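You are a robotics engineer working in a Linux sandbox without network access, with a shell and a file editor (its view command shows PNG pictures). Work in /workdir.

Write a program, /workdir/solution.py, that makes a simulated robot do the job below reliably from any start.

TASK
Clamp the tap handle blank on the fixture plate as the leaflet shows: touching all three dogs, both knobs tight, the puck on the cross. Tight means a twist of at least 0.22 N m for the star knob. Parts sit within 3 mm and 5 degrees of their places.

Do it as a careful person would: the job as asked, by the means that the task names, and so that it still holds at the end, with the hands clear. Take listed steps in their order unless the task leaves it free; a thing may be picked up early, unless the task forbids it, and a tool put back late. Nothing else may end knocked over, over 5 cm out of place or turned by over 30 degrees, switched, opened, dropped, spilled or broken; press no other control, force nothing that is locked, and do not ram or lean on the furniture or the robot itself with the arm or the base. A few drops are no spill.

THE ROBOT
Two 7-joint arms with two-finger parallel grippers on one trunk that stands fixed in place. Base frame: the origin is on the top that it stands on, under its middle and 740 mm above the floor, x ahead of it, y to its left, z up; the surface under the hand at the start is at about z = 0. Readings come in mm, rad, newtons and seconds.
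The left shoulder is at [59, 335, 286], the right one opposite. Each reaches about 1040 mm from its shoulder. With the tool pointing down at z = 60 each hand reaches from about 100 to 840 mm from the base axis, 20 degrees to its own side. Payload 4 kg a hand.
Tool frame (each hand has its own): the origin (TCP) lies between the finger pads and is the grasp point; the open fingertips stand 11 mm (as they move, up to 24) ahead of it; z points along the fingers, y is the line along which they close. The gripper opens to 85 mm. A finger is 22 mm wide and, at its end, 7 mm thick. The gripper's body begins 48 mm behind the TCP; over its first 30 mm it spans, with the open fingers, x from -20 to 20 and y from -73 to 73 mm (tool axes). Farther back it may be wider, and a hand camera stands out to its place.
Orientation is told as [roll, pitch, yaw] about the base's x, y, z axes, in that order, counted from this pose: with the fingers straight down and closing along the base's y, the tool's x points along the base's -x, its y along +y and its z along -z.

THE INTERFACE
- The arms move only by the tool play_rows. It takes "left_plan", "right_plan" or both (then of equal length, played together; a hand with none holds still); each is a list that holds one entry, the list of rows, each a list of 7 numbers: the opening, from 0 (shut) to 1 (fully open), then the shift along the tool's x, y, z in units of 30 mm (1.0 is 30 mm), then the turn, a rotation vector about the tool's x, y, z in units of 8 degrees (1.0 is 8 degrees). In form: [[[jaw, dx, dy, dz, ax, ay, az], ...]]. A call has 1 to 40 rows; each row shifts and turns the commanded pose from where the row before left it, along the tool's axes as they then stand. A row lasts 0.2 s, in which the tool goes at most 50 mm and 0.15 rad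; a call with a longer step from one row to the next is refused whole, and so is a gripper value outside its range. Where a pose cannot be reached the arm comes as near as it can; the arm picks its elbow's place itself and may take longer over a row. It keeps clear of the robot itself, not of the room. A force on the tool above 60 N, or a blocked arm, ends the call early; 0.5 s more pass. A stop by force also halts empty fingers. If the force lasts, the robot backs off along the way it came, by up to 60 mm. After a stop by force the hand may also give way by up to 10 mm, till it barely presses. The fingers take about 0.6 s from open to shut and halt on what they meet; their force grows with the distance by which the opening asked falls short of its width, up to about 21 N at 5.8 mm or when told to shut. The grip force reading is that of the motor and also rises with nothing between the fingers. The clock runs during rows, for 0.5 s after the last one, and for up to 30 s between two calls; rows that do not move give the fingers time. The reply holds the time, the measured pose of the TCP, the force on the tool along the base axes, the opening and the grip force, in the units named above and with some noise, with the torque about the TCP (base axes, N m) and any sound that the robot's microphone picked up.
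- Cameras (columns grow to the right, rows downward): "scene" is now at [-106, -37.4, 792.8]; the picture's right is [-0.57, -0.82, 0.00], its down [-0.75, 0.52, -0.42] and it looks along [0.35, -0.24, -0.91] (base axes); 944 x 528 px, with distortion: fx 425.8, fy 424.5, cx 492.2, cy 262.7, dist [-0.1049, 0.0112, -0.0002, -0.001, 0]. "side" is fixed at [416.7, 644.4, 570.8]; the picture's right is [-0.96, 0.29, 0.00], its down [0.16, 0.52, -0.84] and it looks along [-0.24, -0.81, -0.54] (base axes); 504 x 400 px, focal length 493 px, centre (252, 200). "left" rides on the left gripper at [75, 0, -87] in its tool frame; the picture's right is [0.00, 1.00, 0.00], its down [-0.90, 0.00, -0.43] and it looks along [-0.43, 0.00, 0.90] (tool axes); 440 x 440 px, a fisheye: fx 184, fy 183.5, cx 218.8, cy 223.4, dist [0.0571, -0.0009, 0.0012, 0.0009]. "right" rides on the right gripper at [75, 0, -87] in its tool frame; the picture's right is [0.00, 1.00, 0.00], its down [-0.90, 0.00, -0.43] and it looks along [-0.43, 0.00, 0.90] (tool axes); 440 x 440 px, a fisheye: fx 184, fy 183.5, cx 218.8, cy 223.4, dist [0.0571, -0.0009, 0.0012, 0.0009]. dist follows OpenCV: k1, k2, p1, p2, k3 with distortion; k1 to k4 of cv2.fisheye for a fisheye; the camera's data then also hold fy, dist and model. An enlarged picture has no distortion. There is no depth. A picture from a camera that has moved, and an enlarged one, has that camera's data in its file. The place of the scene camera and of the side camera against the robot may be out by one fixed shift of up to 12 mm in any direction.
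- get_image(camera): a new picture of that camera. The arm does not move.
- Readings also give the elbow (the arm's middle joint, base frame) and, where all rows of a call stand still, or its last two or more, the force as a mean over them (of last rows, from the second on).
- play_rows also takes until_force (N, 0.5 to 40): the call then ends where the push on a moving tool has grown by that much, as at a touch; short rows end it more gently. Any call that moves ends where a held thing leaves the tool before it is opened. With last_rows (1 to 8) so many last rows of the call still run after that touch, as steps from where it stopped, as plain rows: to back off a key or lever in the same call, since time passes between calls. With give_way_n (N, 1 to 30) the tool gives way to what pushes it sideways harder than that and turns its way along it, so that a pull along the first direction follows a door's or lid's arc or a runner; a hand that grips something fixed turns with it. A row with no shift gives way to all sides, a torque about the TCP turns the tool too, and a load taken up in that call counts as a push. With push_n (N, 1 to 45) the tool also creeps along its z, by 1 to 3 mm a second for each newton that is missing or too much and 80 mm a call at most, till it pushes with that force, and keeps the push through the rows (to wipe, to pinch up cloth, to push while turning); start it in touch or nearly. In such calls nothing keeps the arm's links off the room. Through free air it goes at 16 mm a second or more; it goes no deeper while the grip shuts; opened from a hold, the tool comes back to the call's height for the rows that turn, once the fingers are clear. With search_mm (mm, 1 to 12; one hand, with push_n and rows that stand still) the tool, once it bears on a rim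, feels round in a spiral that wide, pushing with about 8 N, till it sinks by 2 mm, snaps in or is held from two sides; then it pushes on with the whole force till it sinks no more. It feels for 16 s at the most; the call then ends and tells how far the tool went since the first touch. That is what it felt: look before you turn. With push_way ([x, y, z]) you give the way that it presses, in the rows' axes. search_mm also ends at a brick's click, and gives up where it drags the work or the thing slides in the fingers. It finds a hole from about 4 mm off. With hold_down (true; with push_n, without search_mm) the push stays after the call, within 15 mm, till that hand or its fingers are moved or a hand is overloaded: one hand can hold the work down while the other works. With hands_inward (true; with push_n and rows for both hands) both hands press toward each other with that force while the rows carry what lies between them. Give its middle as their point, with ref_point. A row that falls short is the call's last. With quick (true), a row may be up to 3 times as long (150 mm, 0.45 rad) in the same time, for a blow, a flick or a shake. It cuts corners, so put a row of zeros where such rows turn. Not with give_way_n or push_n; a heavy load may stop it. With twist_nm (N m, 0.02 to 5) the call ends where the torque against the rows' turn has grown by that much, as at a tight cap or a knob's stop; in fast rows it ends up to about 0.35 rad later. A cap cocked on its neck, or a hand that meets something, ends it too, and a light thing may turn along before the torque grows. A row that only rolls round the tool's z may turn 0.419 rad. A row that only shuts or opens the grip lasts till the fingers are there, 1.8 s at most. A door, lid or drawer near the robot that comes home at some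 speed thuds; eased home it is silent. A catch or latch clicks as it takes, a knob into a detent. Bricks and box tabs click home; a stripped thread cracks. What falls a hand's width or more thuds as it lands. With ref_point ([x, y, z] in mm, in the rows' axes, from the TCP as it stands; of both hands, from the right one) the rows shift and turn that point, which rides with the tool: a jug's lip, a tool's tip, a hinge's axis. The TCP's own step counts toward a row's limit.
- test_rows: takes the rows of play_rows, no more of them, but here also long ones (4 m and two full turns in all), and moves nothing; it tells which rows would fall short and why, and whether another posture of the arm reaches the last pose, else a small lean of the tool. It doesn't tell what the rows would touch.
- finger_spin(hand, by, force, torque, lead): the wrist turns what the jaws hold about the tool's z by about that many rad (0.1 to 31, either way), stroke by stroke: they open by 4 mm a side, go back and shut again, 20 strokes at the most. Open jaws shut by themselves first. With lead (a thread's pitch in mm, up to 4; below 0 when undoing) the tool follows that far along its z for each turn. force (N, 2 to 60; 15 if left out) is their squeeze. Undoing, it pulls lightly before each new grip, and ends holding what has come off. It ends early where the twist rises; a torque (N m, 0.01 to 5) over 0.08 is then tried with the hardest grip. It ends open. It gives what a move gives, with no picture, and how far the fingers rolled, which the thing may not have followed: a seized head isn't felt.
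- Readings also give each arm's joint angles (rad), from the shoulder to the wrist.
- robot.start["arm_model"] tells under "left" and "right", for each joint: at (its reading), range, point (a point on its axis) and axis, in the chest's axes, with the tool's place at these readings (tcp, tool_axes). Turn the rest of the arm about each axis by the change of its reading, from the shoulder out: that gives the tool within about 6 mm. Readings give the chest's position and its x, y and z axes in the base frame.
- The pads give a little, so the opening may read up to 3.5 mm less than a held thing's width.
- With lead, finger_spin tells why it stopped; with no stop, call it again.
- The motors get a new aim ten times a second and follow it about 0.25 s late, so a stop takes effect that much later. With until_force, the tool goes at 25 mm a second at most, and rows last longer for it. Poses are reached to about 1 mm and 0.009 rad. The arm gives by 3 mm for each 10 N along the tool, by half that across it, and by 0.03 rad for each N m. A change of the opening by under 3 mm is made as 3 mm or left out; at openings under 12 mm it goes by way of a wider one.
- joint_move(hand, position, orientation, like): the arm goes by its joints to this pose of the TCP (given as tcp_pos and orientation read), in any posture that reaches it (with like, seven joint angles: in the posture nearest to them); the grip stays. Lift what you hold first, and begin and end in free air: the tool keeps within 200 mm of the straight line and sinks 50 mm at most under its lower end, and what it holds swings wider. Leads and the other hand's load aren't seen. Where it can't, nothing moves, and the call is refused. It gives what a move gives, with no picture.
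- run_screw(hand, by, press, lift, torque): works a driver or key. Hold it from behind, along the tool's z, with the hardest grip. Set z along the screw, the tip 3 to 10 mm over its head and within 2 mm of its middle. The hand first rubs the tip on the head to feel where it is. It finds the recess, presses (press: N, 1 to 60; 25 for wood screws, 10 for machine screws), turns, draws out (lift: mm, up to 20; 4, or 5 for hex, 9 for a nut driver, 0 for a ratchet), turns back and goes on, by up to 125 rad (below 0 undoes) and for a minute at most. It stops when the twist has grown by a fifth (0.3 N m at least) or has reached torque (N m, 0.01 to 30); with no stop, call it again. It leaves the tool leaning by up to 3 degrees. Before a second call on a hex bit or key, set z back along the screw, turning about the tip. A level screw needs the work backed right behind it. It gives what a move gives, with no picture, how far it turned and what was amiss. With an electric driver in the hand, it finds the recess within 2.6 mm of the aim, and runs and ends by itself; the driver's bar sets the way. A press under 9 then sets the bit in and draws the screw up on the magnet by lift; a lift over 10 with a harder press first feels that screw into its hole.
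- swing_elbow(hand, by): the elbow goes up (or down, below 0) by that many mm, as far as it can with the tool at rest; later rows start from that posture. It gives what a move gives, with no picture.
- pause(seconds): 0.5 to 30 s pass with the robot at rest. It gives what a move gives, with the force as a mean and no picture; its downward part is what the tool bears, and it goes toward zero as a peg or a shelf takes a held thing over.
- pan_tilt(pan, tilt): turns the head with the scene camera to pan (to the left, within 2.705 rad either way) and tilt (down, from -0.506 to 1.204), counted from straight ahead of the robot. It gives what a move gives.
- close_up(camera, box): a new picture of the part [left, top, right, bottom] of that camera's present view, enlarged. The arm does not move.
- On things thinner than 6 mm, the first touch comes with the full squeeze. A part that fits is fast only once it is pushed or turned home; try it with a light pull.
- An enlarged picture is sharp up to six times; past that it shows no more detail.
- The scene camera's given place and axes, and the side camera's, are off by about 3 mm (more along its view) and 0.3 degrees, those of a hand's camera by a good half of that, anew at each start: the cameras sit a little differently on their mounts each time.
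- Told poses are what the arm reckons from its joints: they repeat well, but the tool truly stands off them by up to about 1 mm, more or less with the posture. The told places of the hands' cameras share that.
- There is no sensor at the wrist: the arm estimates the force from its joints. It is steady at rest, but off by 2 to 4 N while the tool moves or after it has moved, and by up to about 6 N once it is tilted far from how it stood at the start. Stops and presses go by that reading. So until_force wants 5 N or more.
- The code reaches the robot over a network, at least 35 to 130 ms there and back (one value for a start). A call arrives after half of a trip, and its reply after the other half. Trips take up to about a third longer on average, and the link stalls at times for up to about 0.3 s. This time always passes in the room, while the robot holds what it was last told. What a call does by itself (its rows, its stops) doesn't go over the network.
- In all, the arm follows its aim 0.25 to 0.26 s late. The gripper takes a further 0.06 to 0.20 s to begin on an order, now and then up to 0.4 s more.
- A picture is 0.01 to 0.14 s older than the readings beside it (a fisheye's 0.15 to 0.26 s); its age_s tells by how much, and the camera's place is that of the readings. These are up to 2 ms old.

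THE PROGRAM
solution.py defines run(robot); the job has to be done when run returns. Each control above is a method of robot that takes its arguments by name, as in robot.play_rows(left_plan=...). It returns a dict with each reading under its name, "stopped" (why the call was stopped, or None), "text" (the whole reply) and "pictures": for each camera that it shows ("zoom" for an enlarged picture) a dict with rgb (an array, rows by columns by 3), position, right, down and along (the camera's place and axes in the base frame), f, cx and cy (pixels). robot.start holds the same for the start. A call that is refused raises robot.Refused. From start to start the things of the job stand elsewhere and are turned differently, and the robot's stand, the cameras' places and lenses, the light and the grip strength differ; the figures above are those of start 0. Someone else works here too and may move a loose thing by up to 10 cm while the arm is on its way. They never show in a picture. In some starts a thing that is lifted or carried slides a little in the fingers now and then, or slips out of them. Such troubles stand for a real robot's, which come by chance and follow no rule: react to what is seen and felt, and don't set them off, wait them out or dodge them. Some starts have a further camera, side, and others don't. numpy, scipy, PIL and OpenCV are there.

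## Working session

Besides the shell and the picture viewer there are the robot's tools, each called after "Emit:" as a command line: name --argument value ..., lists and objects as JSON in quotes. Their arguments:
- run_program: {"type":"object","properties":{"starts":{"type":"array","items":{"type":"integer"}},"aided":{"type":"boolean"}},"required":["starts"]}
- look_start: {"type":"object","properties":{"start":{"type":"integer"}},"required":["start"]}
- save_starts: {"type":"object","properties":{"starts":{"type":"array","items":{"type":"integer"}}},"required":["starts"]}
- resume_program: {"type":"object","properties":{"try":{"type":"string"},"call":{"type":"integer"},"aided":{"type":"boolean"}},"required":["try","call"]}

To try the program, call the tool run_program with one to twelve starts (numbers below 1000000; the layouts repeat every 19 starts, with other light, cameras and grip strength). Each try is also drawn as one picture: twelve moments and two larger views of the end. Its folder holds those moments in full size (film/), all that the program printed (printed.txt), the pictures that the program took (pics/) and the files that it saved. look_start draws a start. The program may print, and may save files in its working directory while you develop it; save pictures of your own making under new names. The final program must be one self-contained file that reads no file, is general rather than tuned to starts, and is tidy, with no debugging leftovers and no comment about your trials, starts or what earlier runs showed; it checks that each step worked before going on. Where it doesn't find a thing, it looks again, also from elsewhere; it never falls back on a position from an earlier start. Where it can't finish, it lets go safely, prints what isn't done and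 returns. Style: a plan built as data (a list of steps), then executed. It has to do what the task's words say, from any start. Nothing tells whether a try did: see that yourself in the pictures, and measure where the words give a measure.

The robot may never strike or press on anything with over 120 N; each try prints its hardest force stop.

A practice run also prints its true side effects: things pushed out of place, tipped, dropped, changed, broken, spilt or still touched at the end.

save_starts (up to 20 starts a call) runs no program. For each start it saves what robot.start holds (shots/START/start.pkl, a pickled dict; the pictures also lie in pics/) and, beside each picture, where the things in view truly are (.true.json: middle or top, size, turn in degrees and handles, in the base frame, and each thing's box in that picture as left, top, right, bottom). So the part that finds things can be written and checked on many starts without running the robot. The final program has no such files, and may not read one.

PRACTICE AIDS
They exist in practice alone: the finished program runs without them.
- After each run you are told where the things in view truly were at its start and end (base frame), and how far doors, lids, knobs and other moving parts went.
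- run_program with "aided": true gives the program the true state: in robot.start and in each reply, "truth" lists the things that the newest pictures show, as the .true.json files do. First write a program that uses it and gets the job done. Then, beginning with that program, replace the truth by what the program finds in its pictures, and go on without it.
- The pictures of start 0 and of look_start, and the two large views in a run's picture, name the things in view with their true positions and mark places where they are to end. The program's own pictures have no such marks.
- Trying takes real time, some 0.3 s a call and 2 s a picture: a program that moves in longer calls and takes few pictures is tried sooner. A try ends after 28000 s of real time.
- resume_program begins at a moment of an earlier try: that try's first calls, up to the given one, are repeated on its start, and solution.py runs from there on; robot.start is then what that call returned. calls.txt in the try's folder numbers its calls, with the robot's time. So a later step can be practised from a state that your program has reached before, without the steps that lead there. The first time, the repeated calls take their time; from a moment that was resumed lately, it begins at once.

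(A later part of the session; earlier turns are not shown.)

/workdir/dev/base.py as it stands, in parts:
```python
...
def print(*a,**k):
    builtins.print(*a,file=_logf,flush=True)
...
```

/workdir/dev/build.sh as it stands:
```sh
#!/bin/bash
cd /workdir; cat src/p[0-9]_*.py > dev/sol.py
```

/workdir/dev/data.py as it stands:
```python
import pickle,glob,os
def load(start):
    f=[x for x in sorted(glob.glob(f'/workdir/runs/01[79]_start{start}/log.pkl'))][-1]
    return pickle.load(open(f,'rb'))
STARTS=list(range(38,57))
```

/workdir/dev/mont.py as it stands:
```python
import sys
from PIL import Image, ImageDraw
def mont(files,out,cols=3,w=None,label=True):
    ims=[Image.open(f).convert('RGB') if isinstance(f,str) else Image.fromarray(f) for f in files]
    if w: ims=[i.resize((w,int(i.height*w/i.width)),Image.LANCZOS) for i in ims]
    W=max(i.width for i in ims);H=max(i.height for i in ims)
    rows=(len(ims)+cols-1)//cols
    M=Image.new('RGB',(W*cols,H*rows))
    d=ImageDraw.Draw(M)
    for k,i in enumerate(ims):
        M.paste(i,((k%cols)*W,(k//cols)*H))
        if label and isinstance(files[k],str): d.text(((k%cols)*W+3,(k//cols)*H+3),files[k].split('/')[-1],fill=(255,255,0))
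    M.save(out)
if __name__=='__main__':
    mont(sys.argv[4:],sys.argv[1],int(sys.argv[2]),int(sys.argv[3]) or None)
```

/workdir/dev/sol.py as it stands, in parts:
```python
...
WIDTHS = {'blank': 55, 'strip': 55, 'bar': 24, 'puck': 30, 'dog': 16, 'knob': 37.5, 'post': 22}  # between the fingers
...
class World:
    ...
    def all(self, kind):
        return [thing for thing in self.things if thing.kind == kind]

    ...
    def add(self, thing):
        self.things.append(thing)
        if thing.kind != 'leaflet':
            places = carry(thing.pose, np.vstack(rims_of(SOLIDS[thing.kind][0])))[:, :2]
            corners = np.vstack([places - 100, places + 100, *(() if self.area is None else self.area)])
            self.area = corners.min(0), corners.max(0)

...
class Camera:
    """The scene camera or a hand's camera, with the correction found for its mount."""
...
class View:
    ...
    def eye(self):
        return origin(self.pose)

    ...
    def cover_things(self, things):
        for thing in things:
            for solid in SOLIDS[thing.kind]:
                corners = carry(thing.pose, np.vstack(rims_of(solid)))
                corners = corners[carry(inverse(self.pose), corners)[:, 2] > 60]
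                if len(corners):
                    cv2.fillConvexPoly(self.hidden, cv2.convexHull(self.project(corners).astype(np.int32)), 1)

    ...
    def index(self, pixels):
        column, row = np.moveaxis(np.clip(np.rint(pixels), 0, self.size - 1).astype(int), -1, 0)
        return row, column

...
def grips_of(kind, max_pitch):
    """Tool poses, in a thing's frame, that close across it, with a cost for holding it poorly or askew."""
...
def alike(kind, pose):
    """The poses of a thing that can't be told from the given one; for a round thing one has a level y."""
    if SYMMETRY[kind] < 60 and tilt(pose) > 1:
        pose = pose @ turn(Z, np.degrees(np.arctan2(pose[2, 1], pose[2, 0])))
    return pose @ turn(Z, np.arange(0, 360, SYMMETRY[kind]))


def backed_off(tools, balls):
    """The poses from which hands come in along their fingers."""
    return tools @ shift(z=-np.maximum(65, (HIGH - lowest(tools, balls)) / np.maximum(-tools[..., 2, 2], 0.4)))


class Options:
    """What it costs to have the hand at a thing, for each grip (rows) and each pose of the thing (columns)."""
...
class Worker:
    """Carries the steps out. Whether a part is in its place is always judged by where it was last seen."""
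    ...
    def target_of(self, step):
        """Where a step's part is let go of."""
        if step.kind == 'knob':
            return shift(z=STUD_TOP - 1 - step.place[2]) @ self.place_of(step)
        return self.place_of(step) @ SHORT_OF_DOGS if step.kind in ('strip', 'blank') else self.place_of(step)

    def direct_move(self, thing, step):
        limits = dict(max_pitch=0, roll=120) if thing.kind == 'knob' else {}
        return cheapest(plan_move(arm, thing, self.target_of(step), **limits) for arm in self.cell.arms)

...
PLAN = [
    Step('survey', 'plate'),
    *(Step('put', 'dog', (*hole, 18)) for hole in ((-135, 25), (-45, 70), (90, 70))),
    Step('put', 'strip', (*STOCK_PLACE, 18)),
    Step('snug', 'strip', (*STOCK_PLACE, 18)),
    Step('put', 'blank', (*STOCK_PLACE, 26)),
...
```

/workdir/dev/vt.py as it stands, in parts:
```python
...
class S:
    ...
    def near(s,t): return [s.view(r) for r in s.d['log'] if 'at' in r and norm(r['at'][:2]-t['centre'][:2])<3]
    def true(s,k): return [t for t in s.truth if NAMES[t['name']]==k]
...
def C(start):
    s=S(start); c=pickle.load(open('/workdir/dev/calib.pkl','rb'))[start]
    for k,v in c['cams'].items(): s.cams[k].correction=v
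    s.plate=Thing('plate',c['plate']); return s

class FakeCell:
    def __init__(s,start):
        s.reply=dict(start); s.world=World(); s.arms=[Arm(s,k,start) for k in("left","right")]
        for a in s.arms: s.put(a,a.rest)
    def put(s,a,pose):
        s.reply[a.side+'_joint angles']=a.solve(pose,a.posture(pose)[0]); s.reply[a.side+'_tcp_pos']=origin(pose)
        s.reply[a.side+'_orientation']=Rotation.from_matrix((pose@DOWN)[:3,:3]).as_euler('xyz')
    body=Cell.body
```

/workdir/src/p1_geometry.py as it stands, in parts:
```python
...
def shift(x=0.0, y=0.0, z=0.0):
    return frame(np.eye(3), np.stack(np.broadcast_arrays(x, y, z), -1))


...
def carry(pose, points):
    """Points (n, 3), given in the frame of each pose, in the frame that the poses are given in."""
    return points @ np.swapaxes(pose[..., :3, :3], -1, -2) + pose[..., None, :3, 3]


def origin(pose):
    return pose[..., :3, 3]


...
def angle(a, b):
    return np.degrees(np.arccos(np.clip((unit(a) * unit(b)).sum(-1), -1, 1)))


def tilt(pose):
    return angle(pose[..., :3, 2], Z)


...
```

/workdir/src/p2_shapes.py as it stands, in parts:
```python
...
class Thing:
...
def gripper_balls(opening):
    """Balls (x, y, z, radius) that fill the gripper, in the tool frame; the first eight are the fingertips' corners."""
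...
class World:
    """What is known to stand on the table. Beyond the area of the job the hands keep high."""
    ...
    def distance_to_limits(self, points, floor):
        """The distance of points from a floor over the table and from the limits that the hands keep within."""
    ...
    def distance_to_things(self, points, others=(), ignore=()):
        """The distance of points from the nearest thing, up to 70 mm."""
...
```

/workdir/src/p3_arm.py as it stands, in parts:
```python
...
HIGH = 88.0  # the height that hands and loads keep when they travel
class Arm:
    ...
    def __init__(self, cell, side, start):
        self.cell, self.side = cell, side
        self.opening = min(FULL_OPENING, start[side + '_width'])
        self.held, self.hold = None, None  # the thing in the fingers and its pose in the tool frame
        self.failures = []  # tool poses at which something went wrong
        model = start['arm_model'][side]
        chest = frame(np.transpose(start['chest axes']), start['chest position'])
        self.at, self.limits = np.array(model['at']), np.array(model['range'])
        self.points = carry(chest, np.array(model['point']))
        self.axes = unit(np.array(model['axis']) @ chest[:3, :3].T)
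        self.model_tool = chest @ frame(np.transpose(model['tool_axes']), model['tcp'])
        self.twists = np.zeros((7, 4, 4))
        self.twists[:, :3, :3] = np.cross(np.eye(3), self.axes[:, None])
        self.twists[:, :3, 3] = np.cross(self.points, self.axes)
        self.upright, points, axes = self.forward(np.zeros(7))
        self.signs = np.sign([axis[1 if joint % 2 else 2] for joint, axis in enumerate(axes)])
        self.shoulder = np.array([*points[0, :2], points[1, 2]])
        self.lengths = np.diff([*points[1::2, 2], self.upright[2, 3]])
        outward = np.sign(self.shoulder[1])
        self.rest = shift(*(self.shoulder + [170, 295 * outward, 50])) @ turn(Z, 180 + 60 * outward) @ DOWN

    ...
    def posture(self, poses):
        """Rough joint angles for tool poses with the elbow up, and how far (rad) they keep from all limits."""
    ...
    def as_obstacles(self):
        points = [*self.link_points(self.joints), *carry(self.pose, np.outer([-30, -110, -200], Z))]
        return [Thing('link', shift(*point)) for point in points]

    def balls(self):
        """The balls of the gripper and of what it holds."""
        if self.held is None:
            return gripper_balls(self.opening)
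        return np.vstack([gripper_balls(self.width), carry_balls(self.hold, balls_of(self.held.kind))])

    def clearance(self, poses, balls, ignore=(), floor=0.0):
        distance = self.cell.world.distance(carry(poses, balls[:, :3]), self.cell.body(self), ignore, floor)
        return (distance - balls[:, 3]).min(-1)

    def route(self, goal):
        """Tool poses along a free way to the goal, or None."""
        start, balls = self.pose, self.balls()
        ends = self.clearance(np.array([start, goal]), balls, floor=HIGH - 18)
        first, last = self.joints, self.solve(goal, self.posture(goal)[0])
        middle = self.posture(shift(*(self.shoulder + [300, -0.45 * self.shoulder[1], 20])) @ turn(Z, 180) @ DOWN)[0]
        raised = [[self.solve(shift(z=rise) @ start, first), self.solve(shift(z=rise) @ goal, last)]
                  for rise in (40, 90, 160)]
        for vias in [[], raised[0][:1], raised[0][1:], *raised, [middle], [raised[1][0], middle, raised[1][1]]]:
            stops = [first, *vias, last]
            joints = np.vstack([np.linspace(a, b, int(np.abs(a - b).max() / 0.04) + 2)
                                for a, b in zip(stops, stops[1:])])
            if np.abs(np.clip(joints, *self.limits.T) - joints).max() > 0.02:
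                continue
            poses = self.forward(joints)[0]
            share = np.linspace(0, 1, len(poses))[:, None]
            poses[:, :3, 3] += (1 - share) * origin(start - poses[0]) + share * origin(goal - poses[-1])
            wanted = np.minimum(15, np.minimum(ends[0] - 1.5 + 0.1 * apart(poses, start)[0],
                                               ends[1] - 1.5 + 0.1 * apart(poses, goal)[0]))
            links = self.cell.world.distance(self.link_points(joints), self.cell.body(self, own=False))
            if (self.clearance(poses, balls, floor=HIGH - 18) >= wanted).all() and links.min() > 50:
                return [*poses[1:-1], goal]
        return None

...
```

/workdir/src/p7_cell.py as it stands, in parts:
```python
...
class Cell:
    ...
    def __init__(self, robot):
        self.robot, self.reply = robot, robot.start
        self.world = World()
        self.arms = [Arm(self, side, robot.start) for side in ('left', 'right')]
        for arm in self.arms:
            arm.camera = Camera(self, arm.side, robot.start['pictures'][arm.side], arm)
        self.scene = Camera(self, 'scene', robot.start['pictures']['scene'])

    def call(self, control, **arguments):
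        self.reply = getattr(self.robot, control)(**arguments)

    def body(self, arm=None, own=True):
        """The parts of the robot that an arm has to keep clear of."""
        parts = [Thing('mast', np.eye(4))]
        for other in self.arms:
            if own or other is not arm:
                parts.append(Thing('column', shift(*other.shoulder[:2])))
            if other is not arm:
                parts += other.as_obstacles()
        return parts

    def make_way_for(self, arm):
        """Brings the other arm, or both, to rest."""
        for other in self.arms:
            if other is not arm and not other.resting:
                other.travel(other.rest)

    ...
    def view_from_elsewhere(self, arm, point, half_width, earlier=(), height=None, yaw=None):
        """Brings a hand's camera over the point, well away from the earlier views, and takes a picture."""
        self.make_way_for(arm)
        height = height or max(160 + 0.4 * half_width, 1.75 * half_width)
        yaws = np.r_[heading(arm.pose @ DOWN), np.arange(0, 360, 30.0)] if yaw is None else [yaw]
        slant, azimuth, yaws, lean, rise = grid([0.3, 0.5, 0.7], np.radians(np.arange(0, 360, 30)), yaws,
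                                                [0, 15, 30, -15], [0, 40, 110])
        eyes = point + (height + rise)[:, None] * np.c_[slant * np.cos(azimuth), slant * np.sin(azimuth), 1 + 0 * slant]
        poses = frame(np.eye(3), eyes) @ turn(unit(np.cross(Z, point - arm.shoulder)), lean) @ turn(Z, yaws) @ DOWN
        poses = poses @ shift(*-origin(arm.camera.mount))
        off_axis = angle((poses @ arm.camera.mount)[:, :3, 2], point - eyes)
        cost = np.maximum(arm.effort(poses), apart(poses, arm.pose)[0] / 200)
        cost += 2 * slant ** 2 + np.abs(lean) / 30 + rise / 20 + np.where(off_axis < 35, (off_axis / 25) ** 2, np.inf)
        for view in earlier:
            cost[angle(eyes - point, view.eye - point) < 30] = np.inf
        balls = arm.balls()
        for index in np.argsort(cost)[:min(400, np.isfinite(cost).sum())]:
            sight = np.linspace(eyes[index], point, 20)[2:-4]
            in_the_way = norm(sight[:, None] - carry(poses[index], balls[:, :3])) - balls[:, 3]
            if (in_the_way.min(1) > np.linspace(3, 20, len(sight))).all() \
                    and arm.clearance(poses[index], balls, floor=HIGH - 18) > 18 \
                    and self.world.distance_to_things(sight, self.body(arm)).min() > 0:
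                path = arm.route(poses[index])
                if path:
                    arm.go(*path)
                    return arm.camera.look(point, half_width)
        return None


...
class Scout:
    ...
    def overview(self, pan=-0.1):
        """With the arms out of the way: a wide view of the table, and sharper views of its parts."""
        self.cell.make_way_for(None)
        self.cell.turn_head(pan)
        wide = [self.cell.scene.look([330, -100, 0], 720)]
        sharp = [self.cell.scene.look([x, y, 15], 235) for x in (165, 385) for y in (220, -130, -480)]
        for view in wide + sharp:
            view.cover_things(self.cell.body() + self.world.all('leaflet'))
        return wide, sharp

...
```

```bash
cd /workdir/dev; cat > tq.py <<'EOF'
from vt import *
WS={**pickle.load(open('worlds0.pkl','rb')),**pickle.load(open('worlds1.pkl','rb'))}
def cell(lay):
    st=[s for s in WS if s%19==lay][0]; c=FakeCell(WS[st]['start'])
    for k,p in WS[st]['things']: c.world.add(Thing(k,p))
    return c,Worker(c,PLAN[1:-1])
def why(arm,poses,balls,ignore):
    W=arm.cell.world; P=carry(poses,balls[:,:3]); out={}
    out['limits']=(W.distance_to_limits(P,0)-balls[:,3]).min()
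    for t in W.things+arm.cell.body(arm):
        if t in ignore: continue
        d=(World([t]).distance_to_things(P)-balls[:,3]).min(); out[t.kind]=min(out.get(t.kind,99),d)
    return {k:round(float(v),1) for k,v in out.items() if v<8}
def explain(arm,thing,pose,max_pitch=135,room=9,roll=0,n=6):
    grips,costs=grips_of(thing.kind,max_pitch)
    o=Options(arm,thing,alike(thing.kind,pose),grips,WIDTHS[thing.kind]+room,roll)
    tot=o.cost+costs[:,None]; print(arm.side,thing.kind,'grips',len(grips),'finite',np.isfinite(tot).sum())
    for k in np.argsort(tot.ravel())[:n]:
        g,i=np.unravel_index(k,tot.shape); T=o.tools[g,i]; h=backed_off(T,o.open)
        e=np.array([*(T@shift(z=-np.array([0,8,20,40]))),h,*(T@o.rolls)]); l=shift(z=np.array([0,12,30,60,90]))@T
        print('  ',round(tot[g,i],1),origin(T),'lean',round(angle(T[:3,2],-Z)),why(arm,e,o.open,[thing]),why(arm,l,o.shut,[thing]),arm.posture(np.array([T,h,l[-1],*(T@o.rolls)]))[1])
if __name__=='__main__':
    c,w=cell(4); t=c.world.all('strip')[0]; print(t.pose,c.world.area); explain(c.arms[1],t,t.pose); explain(c.arms[1],t,w.target_of(PLAN[4]))
    c,w=cell(1); t=c.world.all('knob')[0]
    for s in PLAN[12:14]:
        for a in c.arms: explain(a,t,w.target_of(s),0,roll=120,n=6)
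    c,w=cell(10); t=c.world.all('bar')
    for b in t: explain(c.arms[1],b,b.pose)
    for s in PLAN[10:12]: explain(c.arms[1],b,w.target_of(s))
EOF
python tq.py
```

```text
[[   1.     -0.02    0.    309.77]
 [   0.02    1.      0.   -539.84]
 [  -0.     -0.      1.     21.28]
 [   0.      0.      0.      1.  ]] (array([  56.06, -670.13]), array([540.24, 380.88]))
right strip grips 10 finite 14
   2.3 [ 312.49 -539.78   44.67] lean 8 {} {} [0.3  0.48 0.49]
   2.4 [ 309.77 -539.84   42.86] lean 0 {} {} [0.11 0.34 0.38]
   2.9 [ 309.77 -539.84   43.86] lean 0 {} {} [0.11 0.34 0.38]
   3.1 [ 312.63 -539.78   45.66] lean 8 {} {} [0.3  0.48 0.49]
   3.1 [ 309.77 -539.84   42.86] lean 0 {} {} [0.11 0.34 0.38]
   3.5 [ 309.77 -539.84   44.86] lean 0 {} {} [0.11 0.35 0.38]
right strip grips 10 finite 14
   3.3 [ 301.27 -151.48   39.58] lean 0 {'plate': 4.2} {'plate': 2.0} [0.04 0.27 0.3 ]
   3.5 [ 301.27 -148.76   41.39] lean 8 {'plate': 4.6} {'plate': 2.5} [0.21 0.37 0.38]
   3.5 [ 301.27 -151.48   39.58] lean 0 {'plate': 4.2} {'plate': 2.0} [0.04 0.27 0.3 ]
   3.7 [ 301.27 -151.48   40.58] lean 0 {'plate': 5.2} {'plate': 3.0} [0.04 0.27 0.3 ]
   3.8 [ 301.27 -148.76   41.39] lean 8 {'plate': 4.6} {'plate': 2.5} [0.21 0.34 0.37]
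   4.0 [ 301.27 -151.48   40.58] lean 0 {'plate': 5.2} {'plate': 3.0} [0.04 0.27 0.3 ]
left knob grips 8 finite 48
   1.2 [199.51  -8.97  99.77] lean 0 {} {} [0.37 0.55 0.59 0.37 0.37 0.37 0.32]
   1.2 [199.51  -8.97  99.77] lean 0 {} {} [ 0.37  0.55  0.59  0.37  0.32 -0.2   0.05]
   1.2 [199.51  -8.97  99.77] lean 0 {} {} [0.37 0.55 0.59 0.37 0.37 0.37 0.37]
   1.2 [199.51  -8.97  99.77] lean 0 {} {} [0.37 0.55 0.59 0.37 0.37 0.37 0.37]
   1.2 [199.51  -8.97 102.27] lean 0 {} {} [ 0.38  0.55  0.59  0.38  0.32 -0.2   0.05]
   1.2 [199.51  -8.97 102.27] lean 0 {} {} [0.38 0.55 0.59 0.38 0.38 0.38 0.32]
right knob grips 8 finite 48
   1.1 [199.51  -8.97  99.77] lean 0 {} {} [0.35 0.5  0.54 0.35 0.35 0.35 0.35]
   1.1 [199.51  -8.97  99.77] lean 0 {} {} [0.35 0.5  0.54 0.35 0.35 0.35 0.35]
   1.1 [199.51  -8.97  99.77] lean 0 {} {} [0.35 0.5  0.54 0.35 0.35 0.35 0.07]
   1.1 [199.51  -8.97  99.77] lean 0 {} {} [ 0.35  0.5   0.54  0.35  0.07 -0.22  0.3 ]
   1.1 [199.51  -8.97 102.27] lean 0 {} {} [0.36 0.5  0.54 0.36 0.36 0.36 0.07]
   1.1 [199.51  -8.97 102.27] lean 0 {} {} [ 0.36  0.5   0.54  0.36  0.07 -0.22  0.3 ]
left knob grips 8 finite 40
   1.2 [ 199.46 -188.97   99.77] lean 0 {} {} [ 0.45  0.45  0.45 -0.08 -0.07  0.45  0.68]
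   1.2 [ 199.46 -188.97   99.77] lean 0 {} {} [ 0.68  0.84  0.85  0.68  0.45 -0.08 -0.07]
   1.2 [ 199.46 -188.97   99.77] lean 0 {} {} [0.68 0.84 0.85 0.68 0.68 0.68 0.45]
   1.2 [ 199.46 -188.97  102.27] lean 0 {} {} [0.69 0.85 0.85 0.69 0.69 0.69 0.69]
   1.2 [ 199.46 -188.97  102.27] lean 0 {} {} [ 0.69  0.85  0.85  0.69  0.45 -0.08 -0.07]
   1.2 [ 199.46 -188.97   99.77] lean 0 {} {} [0.68 0.84 0.85 0.68 0.68 0.68 0.68]
right knob grips 8 finite 0
   inf [ 199.46 -188.97  109.77] lean 0 {} {} [-0.01  0.12  0.18 -0.01 -0.01 -0.01 -0.01]
   inf [ 199.46 -188.97  109.77] lean 0 {} {} [-0.01  0.12  0.18 -0.01 -0.01 -0.01 -0.01]
   inf [ 199.46 -188.97  109.77] lean 0 {} {} [-0.07 -0.07 -0.07 -0.01 -0.01 -0.01 -0.01]
   inf [ 199.46 -188.97  109.77] lean 0 {} {} [-0.01  0.12  0.18 -0.08 -0.07 -0.01 -0.01]
   inf [ 199.46 -188.97  109.77] lean 0 {} {} [-0.01  0.12  0.18 -0.01 -0.01 -0.08 -0.07]
   inf [ 199.46 -188.97  109.77] lean 0 {} {} [-0.01  0.12  0.18 -0.01 -0.01 -0.01 -0.01]
right bar grips 66 finite 8
   3.9 [ 241.86 -378.75   50.19] lean 16 {} {} [0.11 0.23 0.21]
   4.2 [ 245.25 -378.64   50.01] lean 24 {} {} [0.24 0.37 0.32]
   4.4 [ 242.13 -378.74   51.15] lean 16 {} {} [0.11 0.23 0.22]
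   4.8 [ 245.65 -378.62   50.93] lean 24 {} {} [0.24 0.37 0.32]
   4.9 [ 242.41 -378.73   52.11] lean 16 {} {} [0.11 0.23 0.22]
   5.5 [ 246.06 -378.61   51.84] lean 24 {} {} [0.24 0.37 0.32]
right bar grips 66 finite 20
   1.6 [ 358.24 -375.46   49.31] lean 8 {} {} [0.29 0.43 0.44]
   2.0 [ 358.38 -375.46   50.3 ] lean 8 {} {} [0.3  0.43 0.44]
   2.5 [ 358.52 -375.45   51.29] lean 8 {} {} [0.3  0.43 0.44]
   2.5 [ 361.49 -375.35   49.64] lean 16 {} {} [0.49 0.59 0.56]
   2.6 [ 355.22 -375.56   47.53] lean 0 {} {} [0.07 0.27 0.31]
   2.8 [ 355.22 -375.56   48.53] lean 0 {} {} [0.07 0.27 0.31]
right bar grips 66 finite 64
   1.2 [358.03 -88.    75.77] lean 0 {} {} [0.33 0.53 0.6 ]
   1.4 [358.03 -88.    76.77] lean 0 {} {} [0.33 0.53 0.6 ]
   1.5 [358.03 -88.    75.77] lean 0 {} {} [0.33 0.37 0.37]
   1.8 [358.03 -88.    77.77] lean 0 {} {} [0.33 0.54 0.6 ]
   1.8 [358.03 -88.    76.77] lean 0 {} {} [0.33 0.37 0.37]
   2.0 [358.57 -85.02  77.56] lean 8 {} {} [0.5  0.7  0.71]
right bar grips 66 finite 20
   2.3 [181.39 -53.25  77.56] lean 8 {} {} [0.37 0.47 0.48]
   2.3 [180.86 -56.23  75.77] lean 0 {} {} [0.18 0.31 0.35]
   2.6 [180.86 -56.23  76.77] lean 0 {} {} [0.18 0.31 0.36]
   2.6 [181.42 -53.11  78.55] lean 8 {} {} [0.37 0.47 0.48]
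   2.9 [180.86 -56.23  77.77] lean 0 {} {} [0.18 0.32 0.36]
   3.1 [181.44 -52.98  79.54] lean 8 {} {} [0.37 0.47 0.48]
```

```bash
cd /workdir && cat > dev/ed.py <<'EOF'
def sub(f,a,b,n=1):
    f='/workdir/src/'+[x for x in __import__('os').listdir('/workdir/src') if x.startswith(f)][0]
    s=open(f).read(); assert s.count(a)==n,(f,a,s.count(a)); open(f,'w').write(s.replace(a,b))
def between(f,a,b,new):
    f='/workdir/src/'+[x for x in __import__('os').listdir('/workdir/src') if x.startswith(f)][0]
    s=open(f).read(); assert s.count(a)==1,(f,a,s.count(a)); i=s.index(a); j=s.index(b,i+1) if b else len(s); open(f,'w').write(s[:i]+new+s[j:])
EOF
cd dev; python - <<'EOF'
from ed import *
sub('p3','''    def clearance(self, poses, balls, ignore=(), floor=0.0):
        distance = self.cell.world.distance(carry(poses, balls[:, :3]), self.cell.body(self), ignore, floor)
        return (distance - balls[:, 3]).min(-1)
''','''    def clearance(self, poses, balls, ignore=(), floor=0.0, others=()):
        distance = self.cell.world.distance(carry(poses, balls[:, :3]), [*self.cell.trunk, *others], ignore, floor)
        return (distance - balls[:, 3]).min(-1)
''')
sub('p3','''        start, balls = self.pose, self.balls()
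        ends = self.clearance(np.array([start, goal]), balls, floor=HIGH - 18)
''','''        start, balls = self.pose, self.balls()
        other = next(arm for arm in self.cell.arms if arm is not self)
        others = other.as_obstacles()
        ends = self.clearance(np.array([start, goal]), balls, floor=HIGH - 18, others=others)
''')
sub('p3','''self.cell.body(self, own=False))
            if (self.clearance(poses, balls, floor=HIGH - 18) >= wanted).all() and links.min() > 50:''','''[self.cell.trunk[0], other.column, *others])
            if links.min() > 50 and (self.clearance(poses, balls, floor=HIGH - 18, others=others) >= wanted).all():''')
sub('p3','''        outward = np.sign''','''        self.column = Thing('column', shift(*self.shoulder[:2]))
        outward = np.sign''')
between('p7','    def body(self','    def make_way_for','')
sub('p7','''        self.scene = Camera(self, 'scene', robot.start['pictures']['scene'])
''','''        self.scene = Camera(self, 'scene', robot.start['pictures']['scene'])
        self.trunk = [Thing('mast', np.eye(4))] + [arm.column for arm in self.arms]
''')
sub('p7','self.world.distance_to_things(sight, self.body(arm))','self.world.distance_to_things(sight, self.trunk)')
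sub('p7','''        for view in wide + sharp:
            view.cover_things(self.cell.body() + self.world.all('leaflet'))''','''        links = [link for arm in self.cell.arms for link in arm.as_obstacles()]
        for view in wide + sharp:
            view.cover_things(self.cell.trunk + links + self.world.all('leaflet'))''')
EOF
sed -i 's/^    body=Cell.body$//; s/        for a in s.arms: s.put(a,a.rest)/        s.trunk=[Thing("mast",np.eye(4))]+[a.column for a in s.arms]\n        for a in s.arms: s.put(a,a.rest)/' vt.py; sed -i 's/arm.cell.body(arm)/arm.cell.trunk/' tq.py; ./build.sh
(timeout 400 python tp.py 0 > o0.txt 2>&1 & timeout 400 python tp.py 1 > o1.txt 2>&1; wait; cat o0.txt o1.txt | cut -c1-420)
```

```text
0 dogL3(0>0) dogL4(15>15) dogL4(15>15) stripR7(8>8) snugl blankR4(8>8) snugl postR3(0>0) postL20(30>60) barR4(0>0) TROUBLE there is no way to take the bar 13.3
2 dogR3(0>0) dogR3(0>0) dogR3(15>15) stripR5(8>8) snugl blankR3(8>8) snugl postR2(0>0) TROUBLE there is no way to take the post 14.3
4 dogL3(0>0) dogL2(0>0) dogL3(0>0) stripR6(8>8) snugl blankR3(8>8) snugl postR3(0>0) postR9(35>30) barR2(8>8) barR5(24>24) knobR1(0>0) PARK:knobR8(15>15) knobL2(0>0) tightl240 tightl240 puckR6(0>0) 17.1
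6 dogL4(0>0) dogL4(15>15) dogL4(15>15) stripR6(8>8) snugl blankR3(16>16) snugl postR3(15>15) postL3(0>0) barR3(8>8) barR6(24>24) knobR1(0>0) knobL3(0>0) tightl240 tightl240 puckL5(15>15) 17.6
8 dogR4(0>0) dogR4(15>15) PARK:dogR4(16>0)!r1 dogL18(30>60)!r1 stripR8(8>8) snugl blankR3(16>16) snugl postR6(13>30) PARK:postR4(5>15) postL15(30>60)!r1 barL1(0>0) barL1(0>0) knobL1(0>0) knobL2(0>0) tightl240 tightl240 puckL7(11>30) 16.4
10 dogR4(0>0) dogR3(15>15) dogR4(15>15) stripR6(8>8) snugl blankR3(16>16) snugl postR1(0>0) PARK:postR8(15>15) postR14(47>45)!r1!r2 barR4(8>8) TROUBLE there is no way to take the bar 19.8
12 dogR3(0>0) dogR2(0>0) dogR3(15>15) stripR5(8>8) snugl blankR2(8>8) snugl postR2(0>0) PARK:postR3(0>0) postL16(30>60) barL1(0>0) barR4(0>0) knobR2(0>0) knobL3(0>0) tightl240 tightl240 puckL7(17>30) 17.8
14 dogR4(0>0) dogR10(5>45) TROUBLE there is no way to take the dog 6.0
16 dogL3(0>0) dogL2(0>0) dogL3(0>0) stripR7(8>8) snugl blankR4(16>16) snugl postR3(15>15) postL4(15>15) barR4(8>8) barR7(24>24) knobR2(0>0) knobL3(6>0) tightl240 tightl120 puckR7(11>30) 17.1
18 dogR3(0>0) dogR2(0>0) PARK:dogL8(15>15) dogL17(45>45) stripR6(8>8) snugl blankR3(8>8) snugl postR2(0>0) postR5(15>15) barR2(8>8) barL3(0>0) knobR2(0>0) knobL3(0>0) tightl240 tightl240 PARK:puckR9(34>35) puckL4(0>0) 67.6
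1 dogR3(0>0) dogR2(0>0) dogR3(15>15) stripR6(8>8) snugl blankR3(8>8) snugl PARK:postR10(15>21) postL16(45>45) postR17(29>60) barR3(8>8) barR6(16>16) knobR1(0>0) PARK:knobR2(15>15) knobL2(0>0) tightl240 tightl240 puckL4(31>0) 32.4
3 dogL3(0>0) dogL4(15>15) PARK:dogR8(0>15) dogL19(30>60) stripR6(8>8) snugl blankR3(8>8) snugl postR3(15>15) postR6(15>15) barR2(8>8) barR5(24>24) knobR4(0>0) PARK:knobL10(26>30) knobL1(0>0) tightl240 tightl240 puckL4(19>15) 16.0
5 dogR3(0>0) dogR3(0>0) PARK:dogL4(3>0) dogL16(45>45) stripR6(8>8) snugl blankR3(16>16) snugl postR3(15>15) PARK:postL6(18>0) postL14(45>45) barR3(8>8) barR5(16>16) knobR1(0>0) knobL3(0>0) tightl240 tightl240 puckL4(0>0) 35.5
7 dogL4(0>0) dogL3(0>0) dogR5(15>15) stripR7(8>8) snugl blankR4(16>16) snugl postR18(47>45) PARK:postL13(30>15) postL18(45>45)!r1 barR4(16>16) barR8(24>24) knobR2(0>0) knobL4(0>0) tightl240 tightl120 puckL7(15>15) 25.8
9 dogL4(15>15) dogR4(0>0) dogR3(15>15)!r1 stripR6(0>0) snugl blankR3(8>8) snugr postR3(15>15) postR3(15>15) barR2(8>8) barL3(0>0) knobL2(0>0) knobL3(0>0) tightl240 tightr240 puckL10(21>45) 15.3
11 dogR3(0>0) dogR3(0>0) dogR9(34>15)!r1 stripR6(8>8) snugl blankR3(8>8) snugl postR3(15>15) PARK:postL8(17>0) postL15(45>45) barR3(8>8) barR5(24>24) knobR1(0>0) PARK:knobL5(26>30) knobL1(0>0) tightl240 tightl240 puckL3(0>0) 32.3
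13 dogL4(0>0) dogL4(15>15) dogR4(15>15) stripR6(8>8) snugl blankR3(8>8) snugl postR4(15>15) postR6(12>30) barR2(8>8) barR5(16>16) knobR1(0>0) knobL3(0>0) tightl240 tightl240 puckL3(0>0) 18.9
15 dogL4(0>0) dogL3(15>15) dogL4(15>15) stripR7(8>8) snugl blankR4(16>16) snugl postR3(15>15) PARK:postL8(15>15) postL18(45>45)!r1 barR4(8>8) barR7(24>24) knobR2(0>0) PARK:knobL6(15>15) knobL2(0>0) tightl240 tightl120 puckL4(0>0) 31.4
17 dogR3(0>0) dogR3(0>0) dogL12(41>30) stripR6(8>8) snugl blankR3(8>8) snugl postR3(0>0) PARK:postR5(0>15) postL13(45>45) barR3(8>8) barR6(16>16) knobR1(0>0) knobL4(0>0) tightl240 tightl240 puckR7(15>15) 16.7
```

```bash
cd /workdir/dev; cat > tr.py <<'EOF'
from tq import *
import cProfile,pstats
c,w=cell(18)
t=c.world.all('dog')
pr=cProfile.Profile(); pr.enable()
for d in t:
    t0=time.time(); m=w.direct_move(d,PLAN[1]); print(m and m.cost,time.time()-t0)
pr.disable(); pstats.Stats(pr).sort_stats('cumtime').print_stats(18)
print(len(grips_of('dog',135)[0]),len(gripper_balls(30)))
c,w=cell(2); t=[t for t in c.world.all('post') if tilt(t.pose)>50][0]; print(t.pose)
explain(c.arms[1],t,t.pose,n=8)
EOF
python tr.py | cut -c1-170
```

```text
3.3296882148620464 1.2378971576690674
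None 0.22991657257080078
3.3035711954857137 1.3005976676940918
         311811 function calls (311735 primitive calls) in 2.768 seconds

   Ordered by: cumulative time
   List reduced from 136 to 18 due to restriction <18>

   ncalls  tottime  percall  cumtime  percall filename:lineno(function)
        3    0.000    0.000    2.768    0.923 /workdir/dev/sol.py:1462(direct_move)
        3    0.000    0.000    2.768    0.923 /workdir/dev/sol.py:1089(cheapest)
     79/3    0.000    0.000    2.768    0.923 {built-in method builtins.min}
        9    0.001    0.000    2.768    0.308 /workdir/dev/sol.py:1464(<genexpr>)
        6    0.006    0.001    2.766    0.461 /workdir/dev/sol.py:1068(plan_move)
      292    0.008    0.000    2.333    0.008 /workdir/dev/sol.py:437(clearance)
      292    0.010    0.000    2.248    0.008 /workdir/dev/sol.py:320(distance)
      292    0.644    0.002    1.945    0.007 /workdir/dev/sol.py:303(distance_to_things)
      140    0.017    0.000    1.617    0.012 /workdir/dev/sol.py:1034(check)
       12    0.032    0.003    1.095    0.091 /workdir/dev/sol.py:1016(__init__)
     7173    0.525    0.000    0.525    0.000 {method 'reduce' of 'numpy.ufunc' objects}
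     6835    0.239    0.000    0.455    0.000 /workdir/dev/sol.py:188(solid_distance)
     3262    0.404    0.000    0.410    0.000 /workdir/dev/sol.py:59(carry)
     1600    0.002    0.000    0.358    0.000 {method 'min' of 'numpy.ndarray' objects}
      292    0.123    0.000    0.293    0.001 /workdir/dev/sol.py:293(distance_to_limits)
     8491    0.216    0.000    0.216    0.000 /workdir/dev/sol.py:190(outside)
      152    0.101    0.001    0.165    0.001 /workdir/dev/sol.py:388(posture)


1281 85
[[ -0.01  -0.06  -1.    98.11]
 [ -0.01  -1.     0.06 261.94]
 [ -1.     0.01   0.01  11.25]
 [  0.     0.     0.     1.  ]]
right post grips 1280 finite 30
   7.6 [ 86.45 262.69  28.05] lean 30 {'limits': -44.2, 'column': -43.5} {'limits': -33.8, 'column': -41.5} [0.38 0.3  0.38]
   7.6 [ 86.45 262.69  28.05] lean 30 {'limits': -20.2, 'column': -45.8} {'limits': -16.4, 'column': -45.6} [0.38 0.3  0.38]
   8.2 [ 84.33 268.28  31.68] lean 33 {'limits': -19.7, 'column': -76.6} {'limits': -15.9, 'column': -73.5} [ 0.37 -0.13  0.32]
   8.2 [ 84.33 268.28  31.68] lean 33 {'limits': -45.0, 'column': -60.6} {'limits': -34.1, 'column': -58.0} [ 0.37 -0.13  0.32]
   8.3 [ 79.86 263.11  26.49] lean 45 {'limits': -77.7, 'column': -36.7} {'limits': -63.6, 'column': -33.2} [0.27 0.15 0.27]
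   8.3 [ 79.86 263.11  26.49] lean 45 {'limits': -57.8, 'column': -36.7} {'limits': -57.8, 'column': -33.2} [0.27 0.15 0.27]
   9.4 [ 83.74 262.86  26.82] lean 45 {'limits': -73.8, 'column': -37.6} {'limits': -59.8, 'column': -34.0} [0.28 0.16 0.28]
   9.4 [ 83.74 262.86  26.82] lean 45 {'limits': -57.5, 'column': -37.6} {'limits': -57.5, 'column': -34.0} [0.28 0.16 0.28]
```

```bash
cd /workdir/dev; python - <<'EOF'
from vt import *
ims=[]
for lay,kind,f in((2,'post',lambda t:t['tilt']>50),(14,'dog',lambda t:t['tilt']>80),(18,'puck',lambda t:1),(18,'dog',lambda t:t['tilt']>80)):
    st=[x for x in STARTS if x%19==lay][0]; s=C(st); t=[t for t in s.true(kind) if f(t)][0]
    ims+=[v.rgb for v in s.near(t)]
mont(ims,'../pics/hard.png',4,330)
EOF
```

```text
(no output)
```

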